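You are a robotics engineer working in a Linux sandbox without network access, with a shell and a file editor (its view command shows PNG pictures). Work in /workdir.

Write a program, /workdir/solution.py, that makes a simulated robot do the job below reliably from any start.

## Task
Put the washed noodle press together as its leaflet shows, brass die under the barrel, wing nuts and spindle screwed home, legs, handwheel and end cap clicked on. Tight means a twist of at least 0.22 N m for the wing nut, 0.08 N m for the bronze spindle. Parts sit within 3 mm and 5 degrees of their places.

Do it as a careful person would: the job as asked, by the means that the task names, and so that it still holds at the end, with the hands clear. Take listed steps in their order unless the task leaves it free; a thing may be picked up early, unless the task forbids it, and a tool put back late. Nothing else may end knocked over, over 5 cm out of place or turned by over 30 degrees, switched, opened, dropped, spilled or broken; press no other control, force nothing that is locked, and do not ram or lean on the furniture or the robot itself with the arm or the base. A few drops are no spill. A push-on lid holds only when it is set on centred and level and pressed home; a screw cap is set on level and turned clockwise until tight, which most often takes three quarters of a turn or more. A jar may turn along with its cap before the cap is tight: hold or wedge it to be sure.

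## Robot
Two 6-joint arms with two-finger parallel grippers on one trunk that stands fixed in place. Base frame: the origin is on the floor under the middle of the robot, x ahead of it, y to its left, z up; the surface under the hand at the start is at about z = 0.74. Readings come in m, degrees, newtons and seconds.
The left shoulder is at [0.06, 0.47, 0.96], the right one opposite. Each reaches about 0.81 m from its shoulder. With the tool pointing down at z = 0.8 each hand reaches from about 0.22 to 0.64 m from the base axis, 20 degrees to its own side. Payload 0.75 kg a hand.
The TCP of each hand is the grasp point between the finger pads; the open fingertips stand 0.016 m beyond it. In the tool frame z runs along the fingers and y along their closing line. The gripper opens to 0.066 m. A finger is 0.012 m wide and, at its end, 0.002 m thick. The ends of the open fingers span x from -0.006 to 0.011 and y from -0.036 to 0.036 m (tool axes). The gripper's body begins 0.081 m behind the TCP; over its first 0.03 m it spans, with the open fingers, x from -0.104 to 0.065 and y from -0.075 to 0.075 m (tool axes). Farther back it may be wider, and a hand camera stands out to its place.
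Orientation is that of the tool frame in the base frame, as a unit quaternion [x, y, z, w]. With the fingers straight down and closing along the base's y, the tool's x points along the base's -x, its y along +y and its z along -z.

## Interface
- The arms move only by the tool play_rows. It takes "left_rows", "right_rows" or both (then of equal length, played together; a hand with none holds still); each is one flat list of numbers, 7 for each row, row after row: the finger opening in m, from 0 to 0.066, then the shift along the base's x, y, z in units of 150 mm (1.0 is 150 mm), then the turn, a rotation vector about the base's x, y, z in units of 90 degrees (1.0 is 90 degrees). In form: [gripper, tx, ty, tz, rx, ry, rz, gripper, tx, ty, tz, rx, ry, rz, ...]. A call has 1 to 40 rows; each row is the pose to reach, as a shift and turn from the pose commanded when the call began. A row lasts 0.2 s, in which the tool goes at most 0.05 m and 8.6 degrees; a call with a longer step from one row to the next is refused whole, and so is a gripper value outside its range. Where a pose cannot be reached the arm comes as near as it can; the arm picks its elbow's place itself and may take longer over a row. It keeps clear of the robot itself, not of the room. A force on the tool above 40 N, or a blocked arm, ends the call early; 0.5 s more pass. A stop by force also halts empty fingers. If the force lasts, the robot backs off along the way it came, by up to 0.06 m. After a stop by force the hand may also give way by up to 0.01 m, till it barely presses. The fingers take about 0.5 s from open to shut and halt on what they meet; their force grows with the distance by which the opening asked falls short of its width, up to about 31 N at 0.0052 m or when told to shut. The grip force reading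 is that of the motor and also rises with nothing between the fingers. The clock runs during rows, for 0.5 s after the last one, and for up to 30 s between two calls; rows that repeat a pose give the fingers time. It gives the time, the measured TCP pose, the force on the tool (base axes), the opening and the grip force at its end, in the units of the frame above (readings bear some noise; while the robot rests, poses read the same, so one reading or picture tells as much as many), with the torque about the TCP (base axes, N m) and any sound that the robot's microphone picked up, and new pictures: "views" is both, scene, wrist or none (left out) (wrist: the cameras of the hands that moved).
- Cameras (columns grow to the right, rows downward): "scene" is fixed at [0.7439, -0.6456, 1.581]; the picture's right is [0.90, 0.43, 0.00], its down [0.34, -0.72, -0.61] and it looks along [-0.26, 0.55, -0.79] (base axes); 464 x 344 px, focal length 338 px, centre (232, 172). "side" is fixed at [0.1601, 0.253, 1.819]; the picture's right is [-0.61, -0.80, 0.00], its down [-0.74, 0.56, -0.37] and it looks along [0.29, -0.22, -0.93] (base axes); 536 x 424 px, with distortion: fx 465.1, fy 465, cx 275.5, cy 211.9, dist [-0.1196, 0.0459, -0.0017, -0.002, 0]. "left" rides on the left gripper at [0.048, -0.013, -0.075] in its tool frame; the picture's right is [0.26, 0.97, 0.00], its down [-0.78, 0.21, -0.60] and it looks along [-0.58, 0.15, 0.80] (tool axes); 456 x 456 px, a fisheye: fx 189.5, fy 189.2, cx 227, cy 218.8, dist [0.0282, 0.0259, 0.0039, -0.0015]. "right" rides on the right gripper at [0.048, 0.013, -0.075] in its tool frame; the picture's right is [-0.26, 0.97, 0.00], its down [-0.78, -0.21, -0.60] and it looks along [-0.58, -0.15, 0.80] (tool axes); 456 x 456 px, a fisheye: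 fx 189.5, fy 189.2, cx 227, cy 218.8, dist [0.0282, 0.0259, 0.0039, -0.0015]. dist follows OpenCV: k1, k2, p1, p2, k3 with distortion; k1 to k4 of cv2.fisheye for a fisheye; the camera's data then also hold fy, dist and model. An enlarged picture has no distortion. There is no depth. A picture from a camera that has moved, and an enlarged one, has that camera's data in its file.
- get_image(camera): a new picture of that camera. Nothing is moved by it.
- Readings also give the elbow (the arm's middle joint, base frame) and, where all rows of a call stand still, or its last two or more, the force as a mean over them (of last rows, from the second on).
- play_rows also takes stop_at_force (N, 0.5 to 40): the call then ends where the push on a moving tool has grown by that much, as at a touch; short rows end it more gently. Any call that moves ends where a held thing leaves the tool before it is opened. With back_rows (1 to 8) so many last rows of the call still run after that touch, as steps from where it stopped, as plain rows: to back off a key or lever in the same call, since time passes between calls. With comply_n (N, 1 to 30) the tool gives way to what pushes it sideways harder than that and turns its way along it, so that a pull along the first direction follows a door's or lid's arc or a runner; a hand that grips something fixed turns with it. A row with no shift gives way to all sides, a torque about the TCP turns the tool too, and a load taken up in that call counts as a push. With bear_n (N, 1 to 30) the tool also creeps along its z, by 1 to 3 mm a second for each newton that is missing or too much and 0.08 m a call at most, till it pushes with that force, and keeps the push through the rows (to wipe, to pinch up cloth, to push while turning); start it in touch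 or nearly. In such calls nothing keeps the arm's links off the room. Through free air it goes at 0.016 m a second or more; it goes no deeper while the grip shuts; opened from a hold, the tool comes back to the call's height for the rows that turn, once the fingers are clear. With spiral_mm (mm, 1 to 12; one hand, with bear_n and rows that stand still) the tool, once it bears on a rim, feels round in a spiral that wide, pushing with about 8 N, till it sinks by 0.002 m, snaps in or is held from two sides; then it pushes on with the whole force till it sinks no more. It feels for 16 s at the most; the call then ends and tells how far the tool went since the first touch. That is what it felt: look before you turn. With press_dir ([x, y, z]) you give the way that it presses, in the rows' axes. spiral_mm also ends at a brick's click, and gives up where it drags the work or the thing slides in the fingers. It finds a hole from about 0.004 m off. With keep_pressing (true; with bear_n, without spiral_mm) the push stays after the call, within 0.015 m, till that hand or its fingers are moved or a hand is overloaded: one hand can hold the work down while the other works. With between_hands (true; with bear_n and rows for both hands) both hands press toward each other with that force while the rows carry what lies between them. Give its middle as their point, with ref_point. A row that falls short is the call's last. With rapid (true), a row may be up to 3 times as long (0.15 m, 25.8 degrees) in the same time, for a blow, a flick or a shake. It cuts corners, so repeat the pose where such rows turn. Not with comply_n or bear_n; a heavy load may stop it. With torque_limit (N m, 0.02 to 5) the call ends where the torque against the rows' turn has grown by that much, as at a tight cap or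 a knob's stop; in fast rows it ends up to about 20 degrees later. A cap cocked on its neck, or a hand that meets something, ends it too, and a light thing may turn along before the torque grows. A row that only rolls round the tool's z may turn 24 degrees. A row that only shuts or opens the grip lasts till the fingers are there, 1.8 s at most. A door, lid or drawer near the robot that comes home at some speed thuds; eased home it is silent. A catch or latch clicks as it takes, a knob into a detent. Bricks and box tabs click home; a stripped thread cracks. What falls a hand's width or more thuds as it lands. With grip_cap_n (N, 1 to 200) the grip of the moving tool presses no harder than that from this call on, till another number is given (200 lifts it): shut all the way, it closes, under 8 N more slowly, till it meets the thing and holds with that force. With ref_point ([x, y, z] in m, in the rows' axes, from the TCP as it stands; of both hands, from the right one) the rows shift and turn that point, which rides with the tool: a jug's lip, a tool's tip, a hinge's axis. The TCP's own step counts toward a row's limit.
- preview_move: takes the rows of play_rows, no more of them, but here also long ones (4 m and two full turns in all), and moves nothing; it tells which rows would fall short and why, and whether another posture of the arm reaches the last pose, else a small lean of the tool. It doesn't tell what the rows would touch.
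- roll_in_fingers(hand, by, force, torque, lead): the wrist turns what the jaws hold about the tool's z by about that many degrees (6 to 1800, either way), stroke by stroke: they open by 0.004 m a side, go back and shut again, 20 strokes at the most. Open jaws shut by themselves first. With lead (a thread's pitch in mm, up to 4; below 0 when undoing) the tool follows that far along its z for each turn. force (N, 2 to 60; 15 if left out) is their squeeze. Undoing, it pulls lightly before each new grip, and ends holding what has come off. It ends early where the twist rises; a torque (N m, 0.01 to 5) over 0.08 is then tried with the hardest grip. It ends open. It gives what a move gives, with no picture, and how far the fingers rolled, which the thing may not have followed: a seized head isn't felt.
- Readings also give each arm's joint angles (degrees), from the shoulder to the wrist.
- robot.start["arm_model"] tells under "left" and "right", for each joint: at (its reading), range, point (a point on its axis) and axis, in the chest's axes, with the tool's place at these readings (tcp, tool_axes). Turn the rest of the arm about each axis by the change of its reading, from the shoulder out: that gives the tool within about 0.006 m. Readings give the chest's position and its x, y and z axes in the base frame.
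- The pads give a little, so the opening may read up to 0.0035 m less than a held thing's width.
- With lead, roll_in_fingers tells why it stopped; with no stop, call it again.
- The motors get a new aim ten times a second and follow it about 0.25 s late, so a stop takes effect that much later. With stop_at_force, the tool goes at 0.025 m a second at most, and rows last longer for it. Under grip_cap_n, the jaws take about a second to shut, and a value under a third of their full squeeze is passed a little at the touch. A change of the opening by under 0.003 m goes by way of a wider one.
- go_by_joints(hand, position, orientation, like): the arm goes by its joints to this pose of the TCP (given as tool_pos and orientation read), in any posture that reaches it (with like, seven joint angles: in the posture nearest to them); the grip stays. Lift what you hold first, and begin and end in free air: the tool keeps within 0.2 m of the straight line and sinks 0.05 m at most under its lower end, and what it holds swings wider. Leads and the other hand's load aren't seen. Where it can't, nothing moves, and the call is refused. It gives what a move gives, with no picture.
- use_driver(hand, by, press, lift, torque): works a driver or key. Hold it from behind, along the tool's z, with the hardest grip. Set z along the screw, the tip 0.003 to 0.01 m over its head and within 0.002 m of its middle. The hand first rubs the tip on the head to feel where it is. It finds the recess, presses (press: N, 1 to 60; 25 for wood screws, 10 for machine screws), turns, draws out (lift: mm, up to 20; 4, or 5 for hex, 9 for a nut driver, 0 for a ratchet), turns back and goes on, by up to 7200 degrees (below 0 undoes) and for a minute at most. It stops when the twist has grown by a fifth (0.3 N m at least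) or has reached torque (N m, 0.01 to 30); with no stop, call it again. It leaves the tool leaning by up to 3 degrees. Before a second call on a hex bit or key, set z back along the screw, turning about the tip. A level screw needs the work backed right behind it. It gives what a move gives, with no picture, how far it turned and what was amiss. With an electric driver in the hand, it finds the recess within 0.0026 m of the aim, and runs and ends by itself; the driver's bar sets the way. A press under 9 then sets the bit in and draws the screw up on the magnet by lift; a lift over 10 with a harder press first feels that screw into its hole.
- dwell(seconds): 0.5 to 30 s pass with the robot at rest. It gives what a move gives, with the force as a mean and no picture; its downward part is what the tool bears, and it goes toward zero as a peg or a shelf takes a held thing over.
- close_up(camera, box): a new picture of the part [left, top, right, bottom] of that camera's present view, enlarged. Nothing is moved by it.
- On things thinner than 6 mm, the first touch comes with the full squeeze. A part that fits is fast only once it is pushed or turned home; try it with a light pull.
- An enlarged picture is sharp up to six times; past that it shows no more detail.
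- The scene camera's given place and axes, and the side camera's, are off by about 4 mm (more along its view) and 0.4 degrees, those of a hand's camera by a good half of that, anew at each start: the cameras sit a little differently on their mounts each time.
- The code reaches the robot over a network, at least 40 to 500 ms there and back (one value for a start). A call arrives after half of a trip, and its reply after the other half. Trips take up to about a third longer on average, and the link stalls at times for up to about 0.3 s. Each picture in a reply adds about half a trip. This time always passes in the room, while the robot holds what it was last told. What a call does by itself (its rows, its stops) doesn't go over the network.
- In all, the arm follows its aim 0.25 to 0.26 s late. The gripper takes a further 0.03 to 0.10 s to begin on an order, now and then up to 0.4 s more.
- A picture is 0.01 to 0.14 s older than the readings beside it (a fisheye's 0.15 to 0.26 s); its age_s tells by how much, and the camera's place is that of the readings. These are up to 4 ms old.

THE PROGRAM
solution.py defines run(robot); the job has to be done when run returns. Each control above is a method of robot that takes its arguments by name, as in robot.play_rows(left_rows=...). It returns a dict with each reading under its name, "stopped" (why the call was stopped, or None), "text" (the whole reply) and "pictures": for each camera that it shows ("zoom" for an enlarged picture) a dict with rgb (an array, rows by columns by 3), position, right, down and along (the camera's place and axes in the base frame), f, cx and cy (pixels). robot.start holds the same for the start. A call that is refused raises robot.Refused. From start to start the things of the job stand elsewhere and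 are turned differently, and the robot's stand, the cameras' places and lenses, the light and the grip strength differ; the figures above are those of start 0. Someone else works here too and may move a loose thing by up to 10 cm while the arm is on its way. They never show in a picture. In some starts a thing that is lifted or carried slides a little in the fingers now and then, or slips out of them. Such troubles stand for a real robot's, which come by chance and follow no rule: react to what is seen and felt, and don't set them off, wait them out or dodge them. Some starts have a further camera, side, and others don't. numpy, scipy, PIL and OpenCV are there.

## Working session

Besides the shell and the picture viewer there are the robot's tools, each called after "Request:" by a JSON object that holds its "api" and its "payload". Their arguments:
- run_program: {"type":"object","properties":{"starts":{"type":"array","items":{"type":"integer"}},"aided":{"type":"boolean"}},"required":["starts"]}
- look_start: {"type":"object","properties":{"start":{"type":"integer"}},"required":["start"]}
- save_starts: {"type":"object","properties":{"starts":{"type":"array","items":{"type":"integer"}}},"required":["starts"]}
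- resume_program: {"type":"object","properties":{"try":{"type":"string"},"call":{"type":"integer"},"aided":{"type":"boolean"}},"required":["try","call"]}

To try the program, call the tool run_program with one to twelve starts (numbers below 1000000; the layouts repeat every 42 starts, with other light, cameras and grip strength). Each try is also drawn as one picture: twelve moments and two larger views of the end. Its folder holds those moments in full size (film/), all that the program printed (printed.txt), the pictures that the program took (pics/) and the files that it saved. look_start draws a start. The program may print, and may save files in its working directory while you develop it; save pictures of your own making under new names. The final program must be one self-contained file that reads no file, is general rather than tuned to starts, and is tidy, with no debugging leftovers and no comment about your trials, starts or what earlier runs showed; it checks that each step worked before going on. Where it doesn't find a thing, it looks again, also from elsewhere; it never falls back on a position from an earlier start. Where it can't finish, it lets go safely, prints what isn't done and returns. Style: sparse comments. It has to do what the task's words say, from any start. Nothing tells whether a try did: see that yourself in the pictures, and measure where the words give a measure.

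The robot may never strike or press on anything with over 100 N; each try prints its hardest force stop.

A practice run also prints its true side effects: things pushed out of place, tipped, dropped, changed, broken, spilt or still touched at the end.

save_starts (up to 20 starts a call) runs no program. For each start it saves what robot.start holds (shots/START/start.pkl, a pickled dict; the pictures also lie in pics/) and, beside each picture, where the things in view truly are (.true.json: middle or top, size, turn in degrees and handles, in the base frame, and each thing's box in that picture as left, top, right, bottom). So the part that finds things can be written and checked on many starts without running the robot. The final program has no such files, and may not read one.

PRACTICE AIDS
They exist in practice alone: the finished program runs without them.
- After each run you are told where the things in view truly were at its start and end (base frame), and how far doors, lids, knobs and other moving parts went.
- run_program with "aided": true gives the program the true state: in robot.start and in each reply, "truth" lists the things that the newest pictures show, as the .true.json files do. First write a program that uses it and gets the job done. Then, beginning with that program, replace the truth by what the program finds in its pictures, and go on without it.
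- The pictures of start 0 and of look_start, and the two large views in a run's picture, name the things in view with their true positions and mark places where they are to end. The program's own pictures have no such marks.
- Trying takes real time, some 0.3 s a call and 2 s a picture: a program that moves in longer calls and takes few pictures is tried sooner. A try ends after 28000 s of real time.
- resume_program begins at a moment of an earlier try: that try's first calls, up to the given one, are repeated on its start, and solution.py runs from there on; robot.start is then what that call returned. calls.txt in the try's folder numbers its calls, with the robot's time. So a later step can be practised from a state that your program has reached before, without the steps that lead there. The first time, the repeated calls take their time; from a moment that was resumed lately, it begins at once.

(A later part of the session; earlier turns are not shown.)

```bash
cd /workdir; cat src/h_job.py dev/lib.py dev/x1.py dev/s9.py dev/ed.py dev/mont.py; cat solution.py
```

```text
# ---------------------------------------------------------------- the job

class Job(Workplace):
    def at(self, x, y, z):
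        """A pose on the press, in mm from the foot of its axis."""
        return self.base.pose @ frame(np.array([x, y + AXIS_Y, z]) * MM)

    def loose(self, name):
        return [t for t in self.scene.named(name) if not t.fitted]

    def part(self, name):
        return self.scene.named(name)[0]

    def fit_leg(self):
        legs = [t.pose[:3, 3] for t in self.scene.named("leg") if t.fitted]
        seats = [T for T in (self.at(x, y, 16) for x, y in PEGS) if all(norm(T[:3, 3] - p) > 0.01 for p in legs)]
        seat = max(seats, key=lambda T: min(norm(T[:3, 3] - arm.shoulder) for arm in self.arms))
        leg = min(self.loose("leg"), key=lambda t: norm(t.pose[:3, 3] - self.arms[0].shoulder))
        self.fit(leg, Seat(seat, [16], self.base, click=True))

    def steps(self):
        def simple(name, x, y, z, entries, host, **options):
            return name, lambda: self.fit(self.loose(name)[0], Seat(self.at(x, y, z), entries, self.part(host), **options))

        return [("leg", self.fit_leg)] * 4 + [
            simple("dish", 0, 0, 16, [4], "base"),
            simple("table", 0, 0, 76, [11], "base", force=6),
            simple("seal", 0, 0, 84, [10], "table"),
            simple("brass die", 0, 0, 84, [10], "table"),
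            simple("barrel", 0, 0, 89, [5], "table", clear=13),
            simple("piston", 0, 0, 102, [57], "barrel"),
            simple("lid", 0, 0, 152, [26, 7], "piston"),
            simple("yoke", 0, 0, 184, [26], "table"),
            simple("black die", -RING_X, RING_Y - AXIS_Y, 16, [5], "base"),
            simple("white die", RING_X, RING_Y - AXIS_Y, 16, [5], "base"),
        ]
import pickle,sys,glob,os,time,traceback
class Dev:
    calls=0; n=0; t=0; job=None; shots=True; trace=[]
    def call(s,name,args,reply):
        s.calls+=1; s.t=reply.get('t',s.t)
        txt=reply['text']
        for line in txt.split('\n'):
            if any(w in line.lower() for w in('heard','stopped','reach')): s.note('  >>',line[:160])
        if 'truth' in reply: s.truth=reply['truth']
    def note(s,*a,quiet=False):
        f=lambda x: '['+' '.join(f'{v:.3f}' if np.abs(x).max()<1 and len(x)<3 else f'{v:.1f}' for v in x)+']' if isinstance(x,np.ndarray) else f'{x:.2f}' if isinstance(x,(float,np.floating)) else str(x)
        open('log.txt','a').write(f'{s.calls} {s.t:.0f}s '+' '.join(map(f,a))+'\n')
    def show(s,name,views,bodies):
        if not s.shots: return
        os.makedirs('dbg',exist_ok=True)
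        for k,v in enumerate(views): cv2.imwrite(f'dbg/{s.calls:04d}_{name}{k}.jpg',draw(v,bodies,1.3))
        pickle.dump(([ (v.rgb,{k:x for k,x in v.__dict__.items() if k not in('rgb','_slopes','blockers')},[(SNAME.get(id(b[0])),)+b[1:] for b in v.blockers]) for v in views],[(SNAME.get(id(b[0])),b[1]) for b in bodies]),open(f'dbg/{s.calls:04d}_{name}.pkl','wb')) if os.environ.get('KEEP') else None
DEV=Dev()
for _f in sorted(glob.glob('/workdir/src/[a-z]_*.py')): exec(compile(open(_f).read(),_f,'exec'))
UNITS=np.array([MM]*3+[DEG]*3)
ALLSH={**SHAPES,'f-':FINGER_SHAPES[-1],'f+':FINGER_SHAPES[1],'body':BODY_SHAPE,'limb':LIMB}; SNAME={id(v):k for k,v in ALLSH.items()}
np.set_printoptions(suppress=True,linewidth=200,precision=2)
from mont import mont
def draw(v,bodies,scale=1.5,others=(),im=None,col=(0,0,255)):
    if im is None: im=cv2.resize(v.rgb[:,:,::-1],None,fx=scale,fy=scale,interpolation=cv2.INTER_CUBIC)
    for s,T in bodies:
        P,D=v.visible_edges(s,T,[(o,p,-.12*MM) for o,p in bodies if p is not T]+list(others))
        if not len(P): continue
        for u in (v.project(P)+.5)*scale-.5: cv2.circle(im,tuple(int(round(a*8)) for a in u),7,col,-1,cv2.LINE_AA,3)
    return im
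def readpose(r,h): return frame(r[h+'_tool_pos'],Rotation.from_quat(r[h+'_orientation']).as_matrix())
SH={'left':np.array([.06,.47,.96]),'right':np.array([.06,-.47,.96])}
class Pk(pickle.Pickler):
    def persistent_id(s,o):
        if isinstance(o,Shape): return ('s',SNAME[id(o)])
        if isinstance(o,Kind): return ('k',o.name)
        if o is getattr(s,'robot',s): return ('r',0)
class Un(pickle.Unpickler):
    def persistent_load(s,p): return ALLSH[p[1]] if p[0]=='s' else KINDS[p[1]] if p[0]=='k' else s.robot
def save_state(job,k):
    sc=job.scene; keep=sc.apart,sc.height,sc.bare; sc.apart,sc.height,sc.bare=[a.astype(np.float16) for a in keep]
    pics=job.link.last.pop('pictures',None)
    with open(f'state_{k}.pkl','wb') as f: p=Pk(f); p.robot=job.link.robot; p.dump((job,k,DEV.calls,DEV.t))
    sc.apart,sc.height,sc.bare=keep; DEV.note('STATE',k,'call',DEV.calls)
def load_state(path,robot=None):
    with open(path,'rb') as f: u=Un(f); u.robot=robot; job,k,calls,t=u.load()
    sc=job.scene; sc.apart,sc.height,sc.bare=[a.astype(np.float32) for a in (sc.apart,sc.height,sc.bare)]
    return job,k,calls,t
def dev_run(robot,last=99,resume=None,extra=None):
    t0=time.time()
    try:
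        if resume:
            job,first,DEV.calls,DEV.t=load_state(resume,robot); job.link.last.update(robot.start)
            for a in job.arms: a.__dict__.setdefault('load',0.)
            for t in job.scene.things: t.__dict__.setdefault('quality',0.)
        else:
            job=Job(robot); job.survey(); first=0
        DEV.job=job
        for k,(name,step) in enumerate(job.steps() if isinstance(first,int) else []):
            if k<first: continue
            save_state(job,k)
            if k>=last: break
            DEV.note('=== STEP',k,name); step()
        else:
            if isinstance(first,int): save_state(job,k+1)
        if extra: extra(job)
        msg='ok'
    except Exception as e:
        DEV.note('FAIL',traceback.format_exc()); msg='FAIL '+repr(e)[:100]
    print(msg,f'calls {DEV.calls} t {DEV.t:.0f} real {time.time()-t0:.0f} cpu {time.process_time():.0f}')
from lib import *
def snap(job,arm,c,name,r=.03,bodies=()):
    views,tool=arm.views((c,r)); DEV.show(name,views,list(bodies)); return views,tool
def hover(job,plan,seat):
    arm,held=plan.arm,plan.arm.held
    goal=aligned(seat.pose,plan.goal,held.kind.period) if plan.goal is not None else seat.pose
    high=UP*(seat.clear+HOVER)
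    job.travel(arm,shifted(goal,high+5*MM*UP)@inv(held.pose))
    for k in range(4):
        tool=job.measure(arm,seat,.7 if k else 1.5); aim=goal@inv(held.pose); miss=gap(tool@held.pose,goal); DEV.note('hover',miss/UNITS)
        if k and norm(miss[:2])<2*MM and norm(miss[3:])<2*DEG: break
        arm.line(job.steer(arm,tool,shifted(aim,high)))
    seated=job.steer(arm,tool,aim)
    for k in range(3):
        arm.line(shifted(seated,UP*(seat.clear+(4-k)*MM))); miss=gap(seated,arm.read); DEV.note('above',miss/UNITS)
        if norm(miss[:2])<.6*MM: break
    return seated,goal
def find_nut(job,arm,stud,name='nut'):
    views,tool=arm.views((stud[:3,3]+UP*.012,.035),whole=True)
    job.locate(arm,views,tool,[t for t in job.scene.things if t.fitted and t.name!='wing nut'])
    cov=[c for c in job.scene.covers() if c[0] is not SHAPES['nut']]
    fits=[fit_body(views[:1],SHAPES['nut'],stud@flat(0,0,z*MM,a*DEG),spread_of([.5,.5,1.5],[0,0,6]),cov) for z in (1,4,7) for a in range(0,180,12)]
    f=max(fits,key=lambda f:f.quality); rel=inv(stud)@f.pose
    DEV.note('NUT',f.quality,f.count,rel[:3,3]/MM,wrap(yaw_of(rel),np.pi)/DEG); DEV.show(name,views[:1],[(SHAPES['nut'],f.pose)])
    return f.pose
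def ft(arm): return np.r_[arm.reading('ft_force'),np.array(arm.reading('moment'))*100]
TIP=np.array([2.5,0,16])*MM
def tip_pose(stud,R,a,r,z): return frame(apply(stud,[r*np.cos(a),r*np.sin(a),z])-R@TIP,R)
from lib import *
os.chdir('/workdir/dev/fake')
def full(job,n=12):
    sc=job.scene
    for nme,z in (('dish',16),('table',76),('seal',84),('brass die',84),('barrel',89),('piston',102),('lid',152),('yoke',184)):
        for t in sc.named(nme): t.pose=job.at(0,0,z); t.fitted=True
    for t,(x,y) in zip(sc.named('leg'),PEGS): t.pose=job.at(x,y,16); t.fitted=True
    sc.things=[t for t in sc.things if t.name not in('wing nut','spindle')]
def best_range(job,P,tip,depth,width,margin):
    out=[]
    for arm in job.arms:
        best=(0,0)
        for tilt in range(0,75,5):
            az=np.arctan2(*(P[:2,3]-arm.shoulder[:2])[::-1])+np.arange(-150,151,5)*DEG
            T=np.array([frame(P[:3,3])@pinch(tip,depth,tilt*DEG,a) for a in az])
            ok=arm.margin(T)>margin
            if ok.any(): ok[ok]=job.scene.room(arm,T[ok],width)>.005
            run=max((len(list(g)) for k,g in itertools.groupby(ok) if k),default=1)
            best=max(best,((run-1)*5,-tilt))
        out.append(best)
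    k=int(out[1]>out[0]); return f'{"lr"[k]}{out[k][0]}@{-out[k][1]}'
if __name__=='__main__':
  for s in (0,1,2,3,5,7,9,12,14,15,17,18):
    job=load_state(f'state_f{s}.pkl')[0]; full(job); o=[]
    for x in (-58,58):
        job.scene.things.append(Thing(KINDS['wing nut'],job.at(-x,0,198)))
        P=job.at(x,0,198); o.append('D%.0f '%(min(norm((P[:3,3]-a.shoulder)[:2]) for a in job.arms)*100)+best_range(job,P,4,9,.05,.01)+' '+best_range(job,P,4,9,.05,.025)); job.scene.things.pop()
    job.scene.things+=[Thing(KINDS['wing nut'],job.at(x,0,198)) for x in (-58,58)]
    o.append('spindle '+best_range(job,job.at(0,0,180),35,8,.044,.01)+' '+best_range(job,job.at(0,0,180),35,8,.044,.025))
    print(s,' | '.join(o),flush=True)
def ed(f,*pairs):
    p='/workdir/src/'+f if not f.startswith('/') else f; s=open(p).read()
    for a,b in zip(pairs[::2],pairs[1::2]):
        if isinstance(a,tuple):
            i=s.index(a[0]); j=s.index(a[1],i+1) if a[1] else len(s); s=s[:i]+b+s[j:]
        else:
            assert s.count(a)==1,(s.count(a),a); s=s.replace(a,b)
    open(p,'w').write(s)
import sys,cv2,numpy as np
def mont(fs,cols,w,out='/tmp/m.png',label=True):
    ims=[]
    for f in fs:
        a=cv2.imread(f) if isinstance(f,str) else f
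        a=cv2.resize(a,(w,int(round(a.shape[0]*w/a.shape[1]))),interpolation=cv2.INTER_AREA if a.shape[1]>w else cv2.INTER_CUBIC)
        if isinstance(f,str) and label: cv2.putText(a,f.split('/')[-1][:-4],(3,14),0,.5,(0,255,255),1)
        ims.append(a)
    h=max(a.shape[0] for a in ims)
    ims=[np.pad(a,((0,h-a.shape[0]),(0,0),(0,0))) for a in ims]
    while len(ims)%cols: ims.append(ims[0]*0)
    cv2.imwrite(out,np.vstack([np.hstack(ims[i:i+cols]) for i in range(0,len(ims),cols)]))
if __name__=='__main__': mont(sys.argv[3:],int(sys.argv[1]),int(sys.argv[2]))
import sys; sys.path.insert(0,'/workdir/dev')
from x1 import *
def exp(job):
    arm=job.arms[0]
    stud=min((job.at(x,0,198) for x in (-58,58)),key=lambda T:norm(T[:3,3]-arm.shoulder))
    th=[t for t in job.scene.named('wing nut') if t.fitted][0]
    out=(stud[:3,3]-arm.shoulder); R=tool_turn(np.arctan2(out[1],out[0]),25*DEG)
    arm.opening=0.; arm.line(arm.read_of(tip_pose(stud,R,0,0,.04)))
    for r,h in ((15,14.5),(15,14.5),(16,13),(17,7),(17,7)):
        th.pose=find_nut(job,arm,stud); rel=inv(stud)@th.pose; a=yaw_of(rel)+45*DEG; z=rel[2,3]+h*MM
        near=np.arctan2(-out[1],-out[0])-yaw_of(stud)
        if abs(wrap(a-near-45*DEG))>np.pi/2: a+=np.pi
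        P=lambda a,z: arm.read_of(tip_pose(stud,R,a,r*MM,z))
        arm.line(P(a,.03),P(a,z)); arm.line(P(a,z)); DEV.note('in',r,h,'from near',wrap(a-near)/DEG,gap(P(a,z),arm.read)/UNITS,ft(arm))
        step=40*DEG; blocked=False
        for k in range(9 if h>10 else 5):
            path=[P(b,z) for b in np.linspace(a,a-step,4)[1:]]; a-=step
            arm.follow([arm.joints(T) for T in path],learn=False)
            d=stud[:3,:3].T@(arm.read-path[-1])[:3,3]/MM; rad=np.array([np.cos(a),np.sin(a),0]); tan=np.array([np.sin(a),-np.cos(a),0])
            DEV.note('arc',round(wrap(a-near)/DEG),'rad,tan,z',np.array([d@rad,d@tan,d[2]]),ft(arm),'lead',(arm.joints(arm.command)-arm.angles)/DEG)
            if d@tan<-8: blocked=True; break
        snap(job,arm,stud[:3,3]+UP*.012,'end')
        b=a+(60 if blocked else 10)*DEG
        arm.line(P(b,z),P(b,.036),arm.read_of(tip_pose(stud,R,0,0,.04)),learn=False)
    th.pose=find_nut(job,arm,stud); save_state(job,'n2')
def run(robot):
    dev_run(robot,last=0,resume='/workdir/runs/017_start15/state_n.pkl',extra=exp)
```

```bash
cd /workdir; ls runs | tail -30; ls runs/021_start15 runs/021_start15/dbg; tail -50 runs/021_start15/log.txt | cut -c1-220
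```

```text
012_start1
012_start12
012_start14
012_start15
012_start17
012_start18
012_start2
012_start3
012_start5
012_start7
012_start9
013_start0
013_start15
013_start5
014_start0
014_start15
014_start17
014_start18
014_start7
015_start0
015_start15
015_start17
015_start18
015_start3
016_start15
017_start15
018_start15
019_start15
020_start15
021_start15
runs/021_start15:
calls.txt
dbg
film
film.png
log.txt
pics
printed.txt
solution.py
state_n2.pkl

runs/021_start15/dbg:
0500_nut0.jpg
0513_end0.jpg
0517_nut0.jpg
0527_end0.jpg
0531_nut0.jpg
0541_end0.jpg
0545_nut0.jpg
0551_end0.jpg
0555_nut0.jpg
0564_end0.jpg
0568_nut0.jpg
500 786s locate 0.63 739 [0.0 0.0 0.0 -0.1 0.3 0.1]
500 786s NUT 0.50 188 [-0.3 -0.5 7.7] -59.64
502 791s in 15 14.50 from near 105.62 [0.4 -0.8 1.3 -0.2 -0.1 -0.1] [12.3 -10.7 -0.1 -1.0 -7.0 -3.0]
503 792s arc 66 rad,tan,z [-0.0 -1.8 3.1] [14.6 -12.0 1.5 20.0 22.0 -1.0] lead [0.1 -2.5 0.4 0.1 -0.3 -0.1]
504 794s arc 26 rad,tan,z [-0.2 -3.5 3.5] [11.2 -10.6 1.9 19.0 21.0 4.0] lead [0.4 -2.3 0.2 0.1 0.0 0.0]
505 795s arc -14 rad,tan,z [-1.7 -5.8 2.0] [-13.5 4.7 -1.7 -15.0 -28.0 0.0] lead [0.6 -0.1 -0.6 0.3 -0.0 -0.2]
506 796s arc -54 rad,tan,z [-8.9 -7.0 1.9] [-17.1 3.1 0.7 -13.0 -23.0 -6.0] lead [1.0 -0.0 -0.7 0.8 -0.1 -0.4]
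507 797s arc -94 rad,tan,z [-9.5 -0.1 4.4] [-17.2 5.9 1.3 -28.0 -15.0 0.0] lead [0.9 0.3 -0.8 0.5 -0.0 -0.0]
508 799s arc -134 rad,tan,z [-4.0 2.5 3.9] [-15.4 8.5 0.7 6.0 -1.0 1.0] lead [0.2 0.3 -1.0 0.4 0.1 -0.3]
509 800s arc -174 rad,tan,z [-0.8 -6.2 5.0] [-16.1 14.9 2.1 -15.0 -16.0 -2.0] lead [-0.8 0.3 -0.8 -0.0 -0.2 -0.5]
510 802s arc 146 rad,tan,z [0.2 -0.5 4.3] [13.0 -7.8 1.0 12.0 27.0 -4.0] lead [-0.2 -2.4 0.5 0.0 -0.8 -0.0]
511 803s arc 106 rad,tan,z [0.7 -0.4 -0.2] [14.4 -9.8 1.8 17.0 32.0 0.0] lead [-0.1 -2.8 0.4 -0.1 -0.7 0.2]
517 808s locate 0.61 730 [0.8 0.2 0.3 -0.0 0.4 -0.1]
517 808s NUT 0.54 141 [-0.5 0.8 7.5] 70.72
519 814s in 15 14.50 from near 55.98 [0.5 -1.0 0.4 -0.2 -0.0 0.2] [3.3 -1.9 -5.6 -9.0 -30.0 2.0]
520 815s arc 16 rad,tan,z [-0.0 -2.9 1.2] [11.9 -12.5 1.4 24.0 29.0 2.0] lead [0.4 -2.6 0.2 -0.1 -0.4 0.4]
521 817s arc -24 rad,tan,z [-2.8 -6.4 0.5] [-15.0 6.6 -2.7 -16.0 -27.0 -1.0] lead [0.8 -0.2 -0.8 0.2 0.3 0.3]
522 818s arc -64 rad,tan,z [-9.7 -6.5 1.6] [-18.1 4.9 -0.2 -11.0 -25.0 -6.0] lead [1.2 0.2 -1.1 0.6 0.2 0.2]
523 819s arc -104 rad,tan,z [-8.1 1.2 4.2] [-16.1 7.3 2.0 -28.0 -15.0 -1.0] lead [0.5 0.2 -0.6 0.6 -0.2 -0.7]
524 820s arc -144 rad,tan,z [-2.4 0.2 3.8] [-16.3 10.8 0.6 -21.0 -14.0 5.0] lead [-0.1 0.3 -0.9 0.3 -0.1 -0.2]
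525 822s arc 176 rad,tan,z [-2.4 -8.9 4.8] [-14.0 15.0 2.4 -13.0 -14.0 2.0] lead [-1.0 0.4 -0.9 -0.4 -0.1 -0.2]
531 828s locate 0.63 727 [-0.3 -0.1 -0.2 0.0 -0.1 0.2]
531 828s NUT 0.47 149 [-0.3 0.6 7.1] 41.40
533 833s in 16 13 from near 26.65 [-0.1 -0.7 -0.5 -0.2 0.0 0.1] [1.1 -1.2 5.0 12.0 35.0 7.0]
534 834s arc -13 rad,tan,z [-0.2 -4.2 -0.3] [-9.4 2.8 -1.4 0.0 -11.0 -3.0] lead [0.5 -0.2 -0.8 0.1 0.1 0.1]
535 835s arc -53 rad,tan,z [-3.1 -5.1 -0.5] [-15.5 6.2 -2.3 -10.0 -28.0 3.0] lead [0.6 0.1 -1.4 0.4 0.4 0.0]
536 837s arc -93 rad,tan,z [1.3 -1.6 -0.3] [-14.1 9.7 -2.6 -23.0 -23.0 3.0] lead [0.0 -0.1 -1.0 -0.3 0.1 0.4]
537 838s arc -133 rad,tan,z [1.2 -2.6 0.0] [-13.0 9.9 -2.8 -20.0 -24.0 0.0] lead [-0.5 -0.1 -1.1 0.1 0.4 -0.6]
538 839s arc -173 rad,tan,z [-0.4 -6.8 0.2] [-13.3 14.2 -1.7 -20.0 -25.0 -4.0] lead [-0.8 -0.1 -1.1 -0.2 0.3 -0.6]
539 840s arc 147 rad,tan,z [-8.0 -13.2 0.6] [19.4 -4.4 0.9 21.0 32.0 -2.0] lead [-1.6 -2.7 0.1 -0.6 -0.4 -0.6]
545 846s locate 0.63 727 [1.0 0.9 0.1 0.0 0.1 -0.3]
545 846s NUT 0.52 147 [-0.3 0.5 6.7] 70.34
547 852s in 17 7 from near 55.59 [-0.2 0.7 0.3 -0.0 -0.1 -0.1] [-7.9 6.1 -1.3 -20.0 -30.0 1.0]
548 854s arc 16 rad,tan,z [-0.1 -4.7 1.1] [12.1 -11.4 0.4 29.0 26.0 1.0] lead [0.5 -2.7 0.3 0.1 -0.4 0.1]
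549 855s arc -24 rad,tan,z [-4.4 -8.1 1.0] [-10.3 0.9 1.2 -5.0 -13.0 0.0] lead [1.0 -0.0 -0.7 0.4 0.3 0.1]
555 861s locate 0.64 737 [0.4 -0.3 0.1 -0.1 0.0 -0.0]
555 861s NUT 0.49 152 [-0.4 0.3 6.7] 34.80
557 868s in 17 7 from near 20.05 [0.2 -0.0 0.8 0.1 -0.2 -0.0] [11.2 -9.6 1.2 16.0 15.0 -3.0]
558 869s arc -20 rad,tan,z [-2.2 -6.5 0.4] [-11.7 3.1 -2.8 -22.0 -29.0 -3.0] lead [0.8 -0.1 -0.8 0.1 0.2 0.1]
559 870s arc -60 rad,tan,z [-1.5 -2.1 -1.7] [-14.2 8.4 -2.9 -20.0 -27.0 4.0] lead [0.3 -0.2 -0.9 0.0 0.0 -0.0]
560 871s arc -100 rad,tan,z [0.2 -1.0 -0.9] [-15.0 10.0 -2.7 -25.0 -28.0 -4.0] lead [-0.3 -0.2 -0.8 0.1 -0.1 -0.4]
561 872s arc -140 rad,tan,z [1.5 -2.6 -0.4] [-13.3 10.9 -2.1 -23.0 -22.0 -2.0] lead [-0.5 -0.2 -0.9 -0.1 0.2 -0.3]
562 874s arc -180 rad,tan,z [-1.2 -11.2 0.1] [-8.2 12.4 0.6 -14.0 -12.0 -7.0] lead [-1.2 0.1 -1.2 -0.6 0.3 -0.5]
568 880s locate 0.65 698 [-1.2 0.2 -0.1 -0.0 0.1 0.2]
568 880s NUT 0.54 150 [-0.4 0.6 6.0] 72.05
568 880s STATE n2 call 568
```

View /workdir/runs/021_start15/film.png

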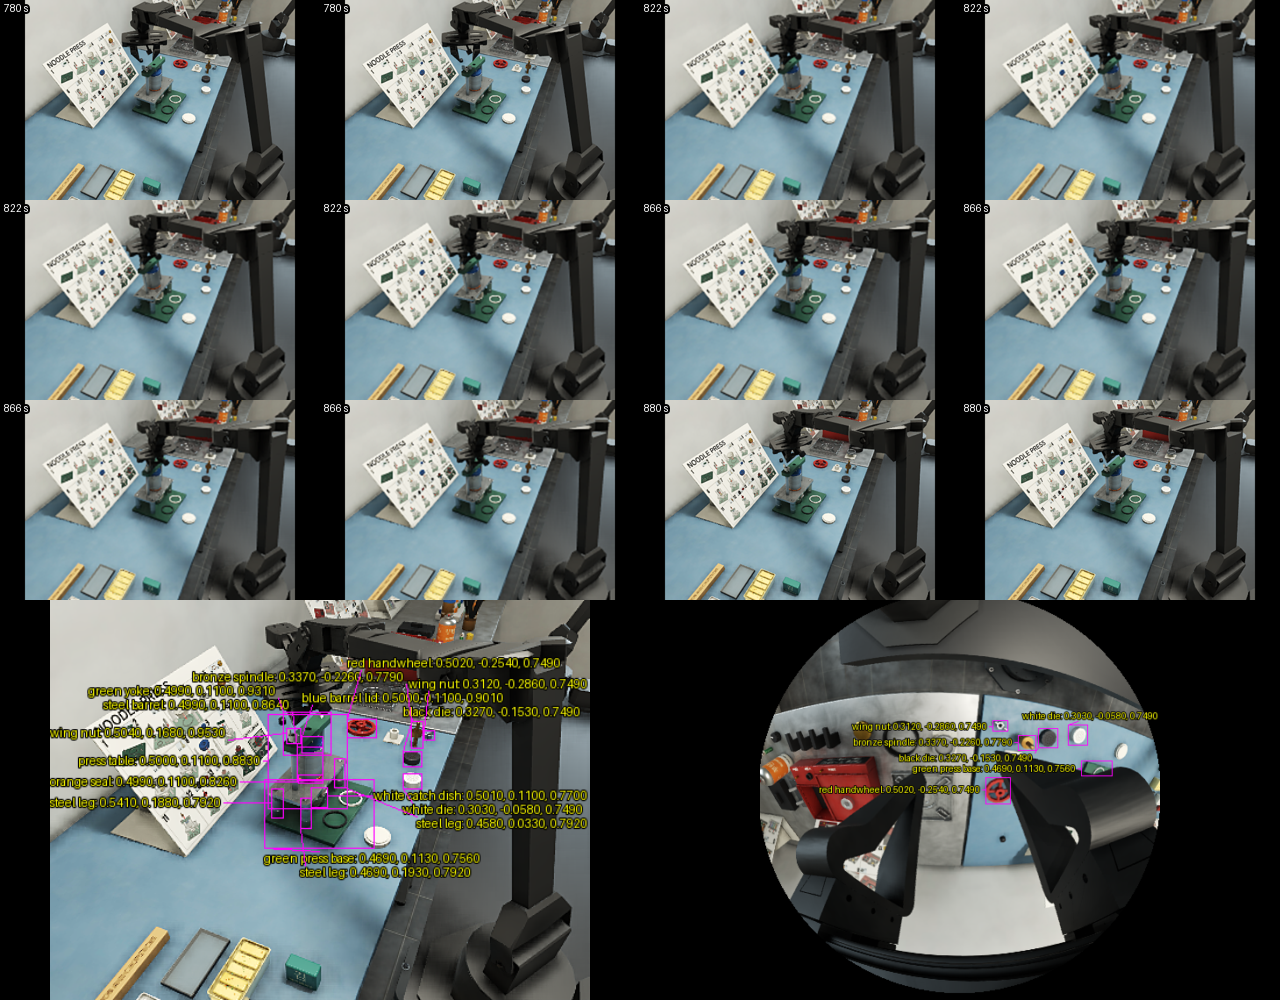

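```bash
cd /workdir; python3 dev/mont.py 3 500 runs/021_start15/dbg/0513_end0.jpg runs/021_start15/dbg/0541_end0.jpg runs/021_start15/dbg/0568_nut0.jpg; ls start0 start0/pics; ls shots | head -50; ls runs/017_start15; grep -n . runs/018_start15/log.txt | cut -c1-200 | head -60
```

```text
start0:
pics

start0/pics:
000_left.json
000_left.png
000_right.json
000_right.png
000_scene.json
000_scene.png
000_side.json
000_side.png
0
1
10
11
12
13
14
15
16
17
18
19
2
3
4
5
6
7
8
9
calls.txt
dbg
film
film.png
log.txt
pics
printed.txt
solution.py
state_12.pkl
state_n.pkl
1:500 786s locate 0.64 732 [0.2 0.2 0.4 -0.0 0.2 0.1]
2:500 786s NUT 0.58 105 [-0.4 -0.4 7.7] -60.33
3:501 790s in [0.2 -1.4 0.6 -0.1 0.2 -0.2] [0.8 -1.4 4.9 29.0 26.0 -2.0]
4:502 792s arc 10 rad,tan,z [-11.4 -12.2 2.2] [20.7 -4.9 1.8 18.0 25.0 -2.0]
5:508 798s locate 0.62 729 [-0.1 0.7 -0.3 -0.1 -0.1 0.0]
6:508 798s NUT 0.59 99 [-0.2 -0.7 7.2] 67.22
7:508 798s STATE n2 call 508
```

View /tmp/m.png

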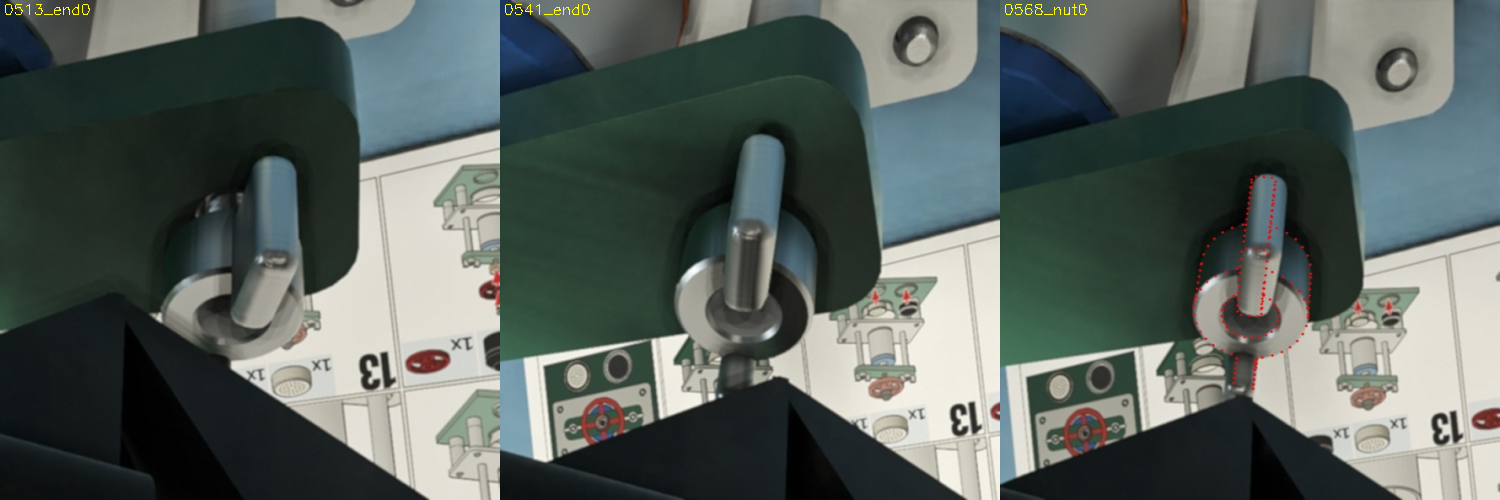

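```bash
cd /workdir; cat runs/020_start15/solution.py; cut -c1-200 runs/020_start15/log.txt | head -70; echo; cat runs/019_start15/solution.py;  cut -c1-200 runs/019_start15/log.txt | head -40
```

```text
import sys; sys.path.insert(0,'/workdir/dev')
from x1 import *
def exp(job):
    arm=job.arms[0]
    stud=min((job.at(x,0,198) for x in (-58,58)),key=lambda T:norm(T[:3,3]-arm.shoulder))
    th=[t for t in job.scene.named('wing nut') if t.fitted][0]
    g=frame((0,0,.018),tool_turn(np.pi/2,0))
    T=min((spin(th.pose,a)@g for a in (0,np.pi)),key=lambda T:abs(arm.true_joints(T)[5]-80*DEG))
    q=arm.true_joints(T); DEV.note('q',q/DEG)
    sgn=np.sign(arm.joints(nudged(T,np.r_[0,0,0,0,0,-.1]))[5]-arm.joints(T)[5]); DEV.note('cw sign',sgn)
    T=min((spin(th.pose,a)@g for a in (0,np.pi)),key=lambda T:abs(arm.true_joints(T)[5]+sgn*80*DEG))
    arm.opening=.056; job.travel(arm,shifted(T,.025*UP)); th.pose=find_nut(job,arm,stud)
    nut=aligned(th.pose,T@inv(g),np.pi); total=0
    for stroke in range(14):
        T=frame(np.r_[stud[:2,3],nut[2,3]],nut[:3,:3])@g
        arm.line(arm.read_of(shifted(T,.003*UP)),arm.read_of(T)); DEV.note('at',gap(arm.read_of(T),arm.read)/UNITS)
        arm.grip(.043,0.,force=20); DEV.note('width',arm.width/MM)
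        q0=arm.angles; z0=arm.read[2,3]; stop=False
        arm.push(q0,[-UP*f for f in (1,2,3,4)]); base=arm.joints(arm.command); line=[]
        for k in (2,4,6):
            c=base.copy(); c[5]+=sgn*k*30*DEG; arm.play([arm.pose_at(c)])
            lag=sgn*(c[5]-arm.angles[5])/DEG; line.append(f'{lag:.2f}/{arm.reading("moment")[2]:.2f}/{(arm.read[2,3]-z0)/MM:.1f}')
            if lag>1.5: stop=True; break
        DEV.note('stroke',stroke,*line,arm.width/MM)
        arm.push(arm.angles,[UP*0]); arm.grip(.056)
        arm.follow([arm.angles+(arm.joints(arm.read_of(shifted(T,.004*UP)))-arm.angles)*u for u in np.linspace(0,1,24)[1:]],learn=False)
        th.pose=find_nut(job,arm,stud); nut=aligned(th.pose,nut,np.pi)
        if stop: break
def run(robot):
    dev_run(robot,last=0,resume='/workdir/runs/017_start15/state_n.pkl',extra=exp)
496 780s q [-34.6 -40.6 39.9 0.1 88.9 28.2]
496 780s cw sign 1.00
501 792s locate 0.67 520 [0.5 -1.7 0.7 0.4 -0.3 0.1]
501 792s NUT 0.53 102 [0.3 -0.4 7.5] -59.89
502 796s at [0.7 0.7 3.7 -0.3 -0.3 -0.1]
503 798s width 37.30
507 806s stroke 0 0.57/0.08/-0.6 0.36/0.06/-0.8 0.26/0.03/-1.1 37.30
514 816s locate 0.65 443 [-0.5 -0.2 0.4 -0.1 0.1 0.2]
514 816s NUT 0.55 102 [0.1 -0.8 7.0] -59.61
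515 818s at [1.0 -0.7 0.8 -0.3 -0.1 0.1]
516 820s width 37.10
520 828s stroke 1 0.26/0.09/-0.5 0.27/0.08/-0.8 0.16/0.02/-1.1 37.10
527 838s locate 0.63 480 [-0.4 0.1 -0.3 -0.1 -0.3 0.0]
527 838s NUT 0.55 101 [0.1 -0.9 6.1] -59.08
528 842s at [0.2 -0.2 -1.4 -0.0 0.1 0.2]
529 843s width 37.20
533 852s stroke 2 0.58/0.03/-0.4 0.59/0.06/-0.8 0.28/0.04/-1.1 37.20
540 861s locate 0.62 471 [0.3 0.1 -0.1 -0.1 0.0 -0.1]
540 861s NUT 0.54 103 [-0.1 -1.0 5.3] -58.96
541 865s at [0.5 0.3 0.2 0.0 -0.1 -0.2]
542 867s width 37.20
546 875s stroke 3 0.37/0.04/-0.4 0.47/0.10/-0.7 0.58/0.06/-1.0 37.20
553 884s locate 0.63 478 [0.0 0.0 -0.1 -0.0 0.0 0.0]
553 884s NUT 0.53 104 [-0.3 -1.2 3.9] -54.64
554 887s at [0.5 0.5 1.7 0.0 -0.3 0.0]
555 889s width 37.00
559 897s stroke 4 0.57/0.06/-0.2 0.26/0.09/-0.4 0.37/0.09/-1.0 37.00
566 907s locate 0.67 455 [0.0 0.2 0.3 -0.1 0.1 0.0]
566 907s NUT 0.49 106 [-0.4 -1.0 3.8] -59.39
567 910s at [-0.1 -1.1 -1.0 0.3 -0.0 0.2]
568 912s width 37.10
572 920s stroke 5 0.49/0.06/-0.3 0.29/0.10/-0.7 0.58/0.06/-1.0 37.10
579 929s locate 0.61 469 [0.5 -0.2 0.1 -0.1 0.2 -0.1]
579 929s NUT 0.51 101 [-0.2 -0.7 3.7] -57.47
580 933s at [-0.6 -0.4 -1.3 -0.0 0.1 -0.3]
581 934s width 37.00
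585 942s stroke 6 0.67/0.03/-0.3 0.38/0.08/-0.7 0.18/0.10/-1.0 37.00
592 952s locate 0.62 470 [0.3 0.0 -0.1 -0.1 -0.1 -0.1]
592 952s NUT 0.50 103 [-0.5 -0.9 2.3] -54.52
593 955s at [-0.3 -0.5 0.9 -0.1 -0.0 -0.3]
594 957s width 37.10
598 965s stroke 7 0.27/0.10/-0.3 0.38/0.05/-0.5 0.37/0.06/-0.8 37.10
605 974s locate 0.69 465 [0.1 -0.2 0.0 -0.0 -0.2 -0.1]
605 974s NUT 0.50 102 [-0.4 -1.0 1.6] -57.73
606 977s at [-0.2 -1.3 -1.0 0.1 0.1 -0.3]
607 979s width 37.20
611 987s stroke 8 0.46/0.06/-0.4 0.36/0.04/-0.6 0.86/0.16/-0.7 37.20
618 996s locate 0.67 441 [1.4 0.4 -0.3 0.0 0.4 0.1]
618 996s NUT 0.51 101 [-0.7 0.0 0.4] -52.26
619 1000s at [0.3 0.5 -0.8 0.0 -0.1 -0.2]
620 1002s width 37.10
624 1010s stroke 9 1.45/0.35/0.2 0.96/0.16/0.2 0.86/0.13/0.2 37.30
631 1020s locate 0.64 486 [1.1 -0.6 -0.2 0.3 0.3 0.0]
631 1020s NUT 0.45 103 [0.2 0.3 0.1] -78.84
632 1026s at [-0.1 -0.6 1.2 -0.2 -0.1 -0.0]
633 1027s width 33.30
635 1030s   >> stopped in row 4 (left hand): the held thing left the tool; the commanded pose is now the measured one
635 1030s FAIL Traceback (most recent call last):
  File "/workdir/dev/lib.py", line 66, in dev_run
    if extra: extra(job)
              ~~~~~^^^^^
  File "solution.py", line 21, in exp
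    c=base.copy(); c[5]+=sgn*k*30*DEG; arm.play([arm.pose_at(c)])
                                       ~~~~~~~~^^^^^^^^^^^^^^^^^^
  File "/workdir/src/d_arm.py", line 188, in play
    raise Setback(f"the {self.hand} arm was stopped ({reply['stopped'] or 'out of reach'})")
lib.Setback: the left arm was stopped (stopped in row 4 (left hand): the held thing left the tool; the commanded pose is now the measured one)


import sys; sys.path.insert(0,'/workdir/dev')
from x1 import *
def exp(job):
    arm=job.arms[0]
    stud=min((job.at(x,0,198) for x in (-58,58)),key=lambda T:norm(T[:3,3]-arm.shoulder))
    th=[t for t in job.scene.named('wing nut') if t.fitted][0]
    g=frame((0,0,.018),tool_turn(np.pi/2,0))
    T=min((spin(th.pose,a)@g for a in (0,np.pi)),key=lambda T:abs(arm.true_joints(T)[5]-80*DEG))
    q=arm.true_joints(T); DEV.note('q',q/DEG)
    sgn=np.sign(arm.joints(nudged(T,np.r_[0,0,0,0,0,-.1]))[5]-arm.joints(T)[5]); DEV.note('cw sign',sgn)
    T=min((spin(th.pose,a)@g for a in (0,np.pi)),key=lambda T:abs(arm.true_joints(T)[5]+sgn*80*DEG))
    arm.opening=.056; job.travel(arm,shifted(T,.025*UP)); th.pose=find_nut(job,arm,stud)
    nut=aligned(th.pose,T@inv(g),np.pi); total=0
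    for stroke in range(9):
        T=frame(np.r_[stud[:2,3],nut[2,3]],nut[:3,:3])@g
        arm.line(arm.read_of(shifted(T,.003*UP)),arm.read_of(T)); DEV.note('at',gap(arm.read_of(T),arm.read)/UNITS)
        arm.grip(.043,0.,force=20); DEV.note('width',arm.width/MM)
        q0=arm.angles; z0=arm.read[2,3]; stop=False
        arm.push(q0,[-UP*f for f in (1,2,3,4)]); base=arm.joints(arm.command); line=[]
        for k in range(1,7):
            c=base.copy(); c[5]+=sgn*k*30*DEG; arm.play([arm.pose_at(c)])
            lag=sgn*(c[5]-arm.angles[5])/DEG; line.append(f'{lag:.2f}/{arm.reading("moment")[2]:.2f}/{(arm.read[2,3]-z0)/MM:.1f}')
            if lag>.6: stop=True; break
        DEV.note('stroke',stroke,*line,arm.width/MM)
        arm.push(arm.angles,[UP*0]); arm.grip(.056)
        arm.follow([arm.angles+(arm.joints(arm.read_of(shifted(T,.004*UP)))-arm.angles)*u for u in np.linspace(0,1,24)[1:]],learn=False)
        th.pose=find_nut(job,arm,stud); nut=aligned(th.pose,nut,np.pi)
        if stop: break
def run(robot):
    dev_run(robot,last=0,resume='/workdir/runs/017_start15/state_n.pkl',extra=exp)
496 780s q [-34.6 -40.6 39.9 0.1 88.9 28.2]
496 780s cw sign 1.00
501 792s locate 0.67 517 [0.4 -1.6 0.7 0.4 -0.2 0.2]
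501 792s NUT 0.56 103 [0.3 -0.5 7.4] -59.87
502 796s at [0.4 -0.2 3.4 -0.2 -0.4 -0.1]
503 798s width 37.10
510 808s stroke 0 0.39/0.07/-0.5 0.47/0.07/-0.5 0.28/0.05/-0.6 0.37/0.03/-0.7 0.38/0.06/-0.9 0.57/0.05/-1.0 37.10
517 817s locate 0.68 437 [-0.4 -0.3 0.3 -0.0 -0.0 0.1]
517 817s NUT 0.56 102 [0.1 -0.9 6.8] -59.23
518 820s at [0.8 -0.3 2.1 -0.1 -0.1 0.0]
519 822s width 37.00
526 832s stroke 1 0.47/0.06/-0.5 0.48/0.05/-0.5 0.48/0.05/-0.6 0.58/0.05/-0.8 0.38/0.04/-0.9 0.68/0.07/-1.1 37.00
533 841s locate 0.63 482 [-0.8 -0.2 -0.3 0.0 -0.3 0.1]
533 841s NUT 0.56 104 [0.2 -1.1 5.8] -58.29
```

```bash
cd /workdir; cat runs/017_start15/solution.py; cut -c1-200 runs/017_start15/log.txt | tail -42; ls *.png dev/*.png 2>/dev/null
```

```text
import sys; sys.path.insert(0,'/workdir/dev')
from x1 import *
def exp(job):
    arm=job.arms[0]
    stud=min((job.at(x,0,198) for x in (-58,58)),key=lambda T:norm(T[:3,3]-arm.shoulder))
    nut=min(job.loose('wing nut'),key=lambda t:norm(t.pose[:3,3]-arm.shoulder))
    seat=Seat(shifted(stud,12*MM*UP),[],job.part('table'))
    plan=plan_move(job.scene,[arm],nut,seat.pose,HOVER,0); DEV.note('PLAN',plan.cost,plan.resting,180-lean_of(plan.grasp.pose)/DEG,plan.grasp.width)
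    job.take(plan,nut)
    seated,goal=hover(job,plan,seat)
    for z in (0,-2,-4,-6,-9):
        arm.line(shifted(seated,z*MM*UP),pace=3*MM,learn=False); DEV.note('down',z,gap(seated,arm.read)/UNITS,ft(arm))
    tool=job.measure(arm,seat,1); DEV.note('seen',gap(goal,tool@arm.held.pose)/UNITS)
    here=arm.read; c=(here@arm.held.pose)[:3,3]
    for a0,a1 in ((0,20),(20,40),(40,60)):
        arm.follow([arm.joints(nudged(here,np.r_[-.5*MM*UP,-a*DEG*UP],c)) for a in np.linspace(a0,a1,6)[1:]],learn=False,force=-3*UP)
        DEV.note('turn',a1,((arm.read@arm.held.pose)[:3,3]-(seated@arm.held.pose)[:3,3])/MM,ft(arm),arm.margin(arm.true_of(arm.read))/MM)
    here=arm.read
    arm.push(arm.angles,[UP*f for f in (0,1,2,3)]); DEV.note('pull',gap(here,arm.read)/UNITS,ft(arm))
    snap(job,arm,stud[:3,3]+UP*.012,'pulled')
    arm.line(here,learn=False)
    th=job.let_go(arm,plan.grasp,arm.true_of(arm.read)@arm.held.pose); th.fitted=True
    th.pose=find_nut(job,arm,stud)
    save_state(job,'n')
    g=pinch(2,9,0); T=max((spin(th.pose,a)@g for a in (0,np.pi)),key=lambda T:-abs(arm.true_joints(T)[5]))
    DEV.note('vertical margin',arm.margin(T)/MM,arm.true_joints(T)/DEG)
    arm.opening=.034; arm.line(arm.read_of(shifted(T,.02*UP))); th.pose=find_nut(job,arm,stud)
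    T=aligned(th.pose,T@inv(g),np.pi)@g
    arm.line(arm.read_of(shifted(T,.004*UP)),arm.read_of(T)); arm.grip(.023,0.); DEV.note('width',arm.width/MM)
    for by in (360,360,720,1800):
        z=arm.read[2,3]; r=job.link.call('roll_in_fingers',hand='left',by=by,lead=1.25,torque=.3)
        print(r['text'][:700].split('t:')[0], {k:v for k,v in r.items() if not k.startswith(('left_','right_','chest','text','pictures'))}); DEV.note('rolled',by,(arm.read[2,3]-z)/MM,ft(arm))
        arm.command=arm.read; arm.opening=arm.width
        find_nut(job,arm,stud)
def run(robot):
    dev_run(robot,last=12,resume='/workdir/runs/016_start15/state_12.pkl',extra=exp)
474 754s feel 0.56 97 [0.0 -0.1 -0.1 -0.1 -0.2 0.2]
474 754s locate 0.64 791 [-0.0 -0.1 -0.1 -0.0 0.0 0.0]
474 754s host 0.70 87 [-0.2 0.2 -0.2]
474 754s hover [-0.9 0.3 -14.9 0.4 0.6 0.0]
475 756s above [0.9 -0.6 2.2 -0.1 -0.0 -0.2]
476 758s above [-0.4 0.1 4.2 0.1 0.0 -0.1]
477 759s down 0 [0.7 -0.6 -0.5 0.1 0.1 -0.1] [-2.7 1.2 4.1 16.0 31.0 11.0]
478 760s down -2 [1.5 -0.1 0.2 -0.2 -0.1 0.0] [13.8 -11.3 0.4 28.0 25.0 13.0]
479 762s down -4 [1.1 0.2 -3.9 -0.0 -0.3 0.1] [1.7 -1.1 4.8 27.0 21.0 4.0]
480 763s down -6 [1.1 0.5 -5.5 0.1 -0.1 0.1] [-0.6 2.4 5.1 20.0 26.0 8.0]
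481 764s down -9 [1.5 0.3 -5.7 0.0 -0.2 0.1] [0.9 1.3 11.5 4.0 16.0 -6.0]
484 765s feel 0.58 92 [0.4 -0.1 -0.8 -0.0 0.3 -0.7]
484 765s locate 0.63 708 [-0.2 -0.0 0.0 0.0 0.1 0.1]
484 765s host 0.78 61 [-0.1 0.1 -0.1]
484 765s seen [0.5 0.5 -5.0 -0.1 0.0 0.8]
485 768s turn 20 [1.7 0.5 -5.1] [11.9 -10.3 2.7 50.0 20.0 8.0] 72.23
486 770s turn 40 [1.8 0.7 -5.3] [-8.0 3.0 4.9 16.0 -23.0 6.0] 72.70
487 771s turn 60 [1.8 0.8 -5.8] [-13.6 7.2 0.0 11.0 -52.0 9.0] 80.60
488 773s pull [0.2 0.0 0.2 0.1 -0.0 -0.0] [3.3 -2.5 -7.0 6.0 33.0 -18.0]
496 780s locate 0.65 767 [-0.6 -0.4 -0.9 -0.0 -0.1 0.5]
496 780s NUT 0.60 105 [0.2 -0.1 6.3] -59.86
496 780s STATE n call 496
496 780s vertical margin 32.36 [-34.4 -40.2 39.3 0.1 89.2 -61.6]
501 794s locate 0.68 554 [-0.5 -1.4 0.6 0.3 -0.3 0.3]
501 794s NUT 0.56 108 [0.1 -0.3 7.0] -61.38
503 799s width 16.40
504 828s   >> stopped: the arm has no room for the strokes
504 828s rolled 360 -7.68 [8.3 -4.5 5.1 8.0 44.0 3.0]
507 830s locate 0.65 499 [0.5 -1.7 0.5 0.3 -0.4 -0.0]
507 830s NUT 0.49 45 [0.6 -0.7 6.8] -23.69
508 856s   >> stopped: the arm has no room for the strokes
508 856s rolled 360 -1.14 [2.0 -0.9 0.3 -5.0 1.0 5.0]
511 857s locate 0.63 494 [0.2 0.3 -0.4 -0.1 -0.1 0.2]
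511 857s NUT 0.56 43 [0.1 -0.6 6.8] -21.63
512 883s   >> stopped: the arm has no room for the strokes
512 883s rolled 720 -4.31 [3.0 -1.9 1.6 -5.0 16.0 2.0]
515 884s locate 0.65 467 [0.0 -0.5 0.3 0.3 -0.0 -0.2]
515 884s NUT 0.53 64 [0.9 -0.9 6.8] -85.12
516 912s   >> stopped: the arm has no room for the strokes
516 912s rolled 1800 4.66 [2.1 -0.6 -0.8 -2.0 -9.0 6.0]
519 913s locate 0.66 458 [-0.1 0.3 0.2 0.1 0.1 -0.2]
519 913s NUT 0.50 68 [0.6 -0.7 6.9] -85.99
```

```bash
cd /workdir/dev; export OMP_NUM_THREADS=1; time python3 s9.py; python3 - <<'E'
import json,glob,numpy as np
for s in range(20):
    t=json.load(open(glob.glob(f'/workdir/shots/{s}/pics/*scene*.true.json')[0]))
    t=t if isinstance(t,list) else t.get('things',t)
    b=[x for x in t if 'base' in x['name']]
    if s==0: print(b)
    if b: print(s,[ (k,v) for k,v in b[0].items() if k in('middle','top','turn','turn_deg')])
E
```

```text
0 D62 l120@45 l110@45 | D70 l55@50 l40@50 | spindle l100@55 l80@50
1 D60 l140@35 l130@40 | D67 l90@45 l70@45 | spindle l120@50 l100@45
2 D63 l120@50 l100@45 | D66 r100@50 r80@45 | spindle l100@55 l75@50
3 D62 l125@50 l110@45 | D64 r120@50 r100@45 | spindle l100@55 l80@50
5 D57 l160@30 l150@40 | D67 l80@45 l60@45 | spindle l125@50 l110@45
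7 D60 l140@40 l125@40 | D68 l70@45 l50@45 | spindle l110@45 l90@45
9 D68 r70@45 r55@45 | D59 r150@40 r135@40 | spindle r120@50 r100@45
12 D62 l120@45 l100@45 | D62 r130@50 r110@45 | spindle l100@55 l80@50
14 D71 l70@55 l35@50 | D68 r100@55 r75@50 | spindle r70@60 r40@55
15 D54 l300@0 l300@0 | D60 l140@40 l125@40 | spindle l170@40 l150@30
17 D62 l130@45 l110@40 | D61 r130@45 r110@40 | spindle r110@55 r90@50
18 D57 l170@45 l150@35 | D65 l100@45 l80@45 | spindle l135@50 l120@45
[{'name': 'green press base', 'centre': [0.539, -0.014, 0.756], 'size': [0.21, 0.17, 0.032], 'yaw': 6.0, 'tilt': 0, 'foot_top_z': [0.74, 0.772], 'box': [217, 138, 296, 197]}]
0 []
1 []
2 []
3 []
4 []
5 []
6 []
7 []
8 []
9 []
10 []
11 []
12 []
13 []
14 []
15 []
16 []
17 []
18 []
19 []
real	0m8.888s
user	0m8.413s
sys	0m0.227s
```

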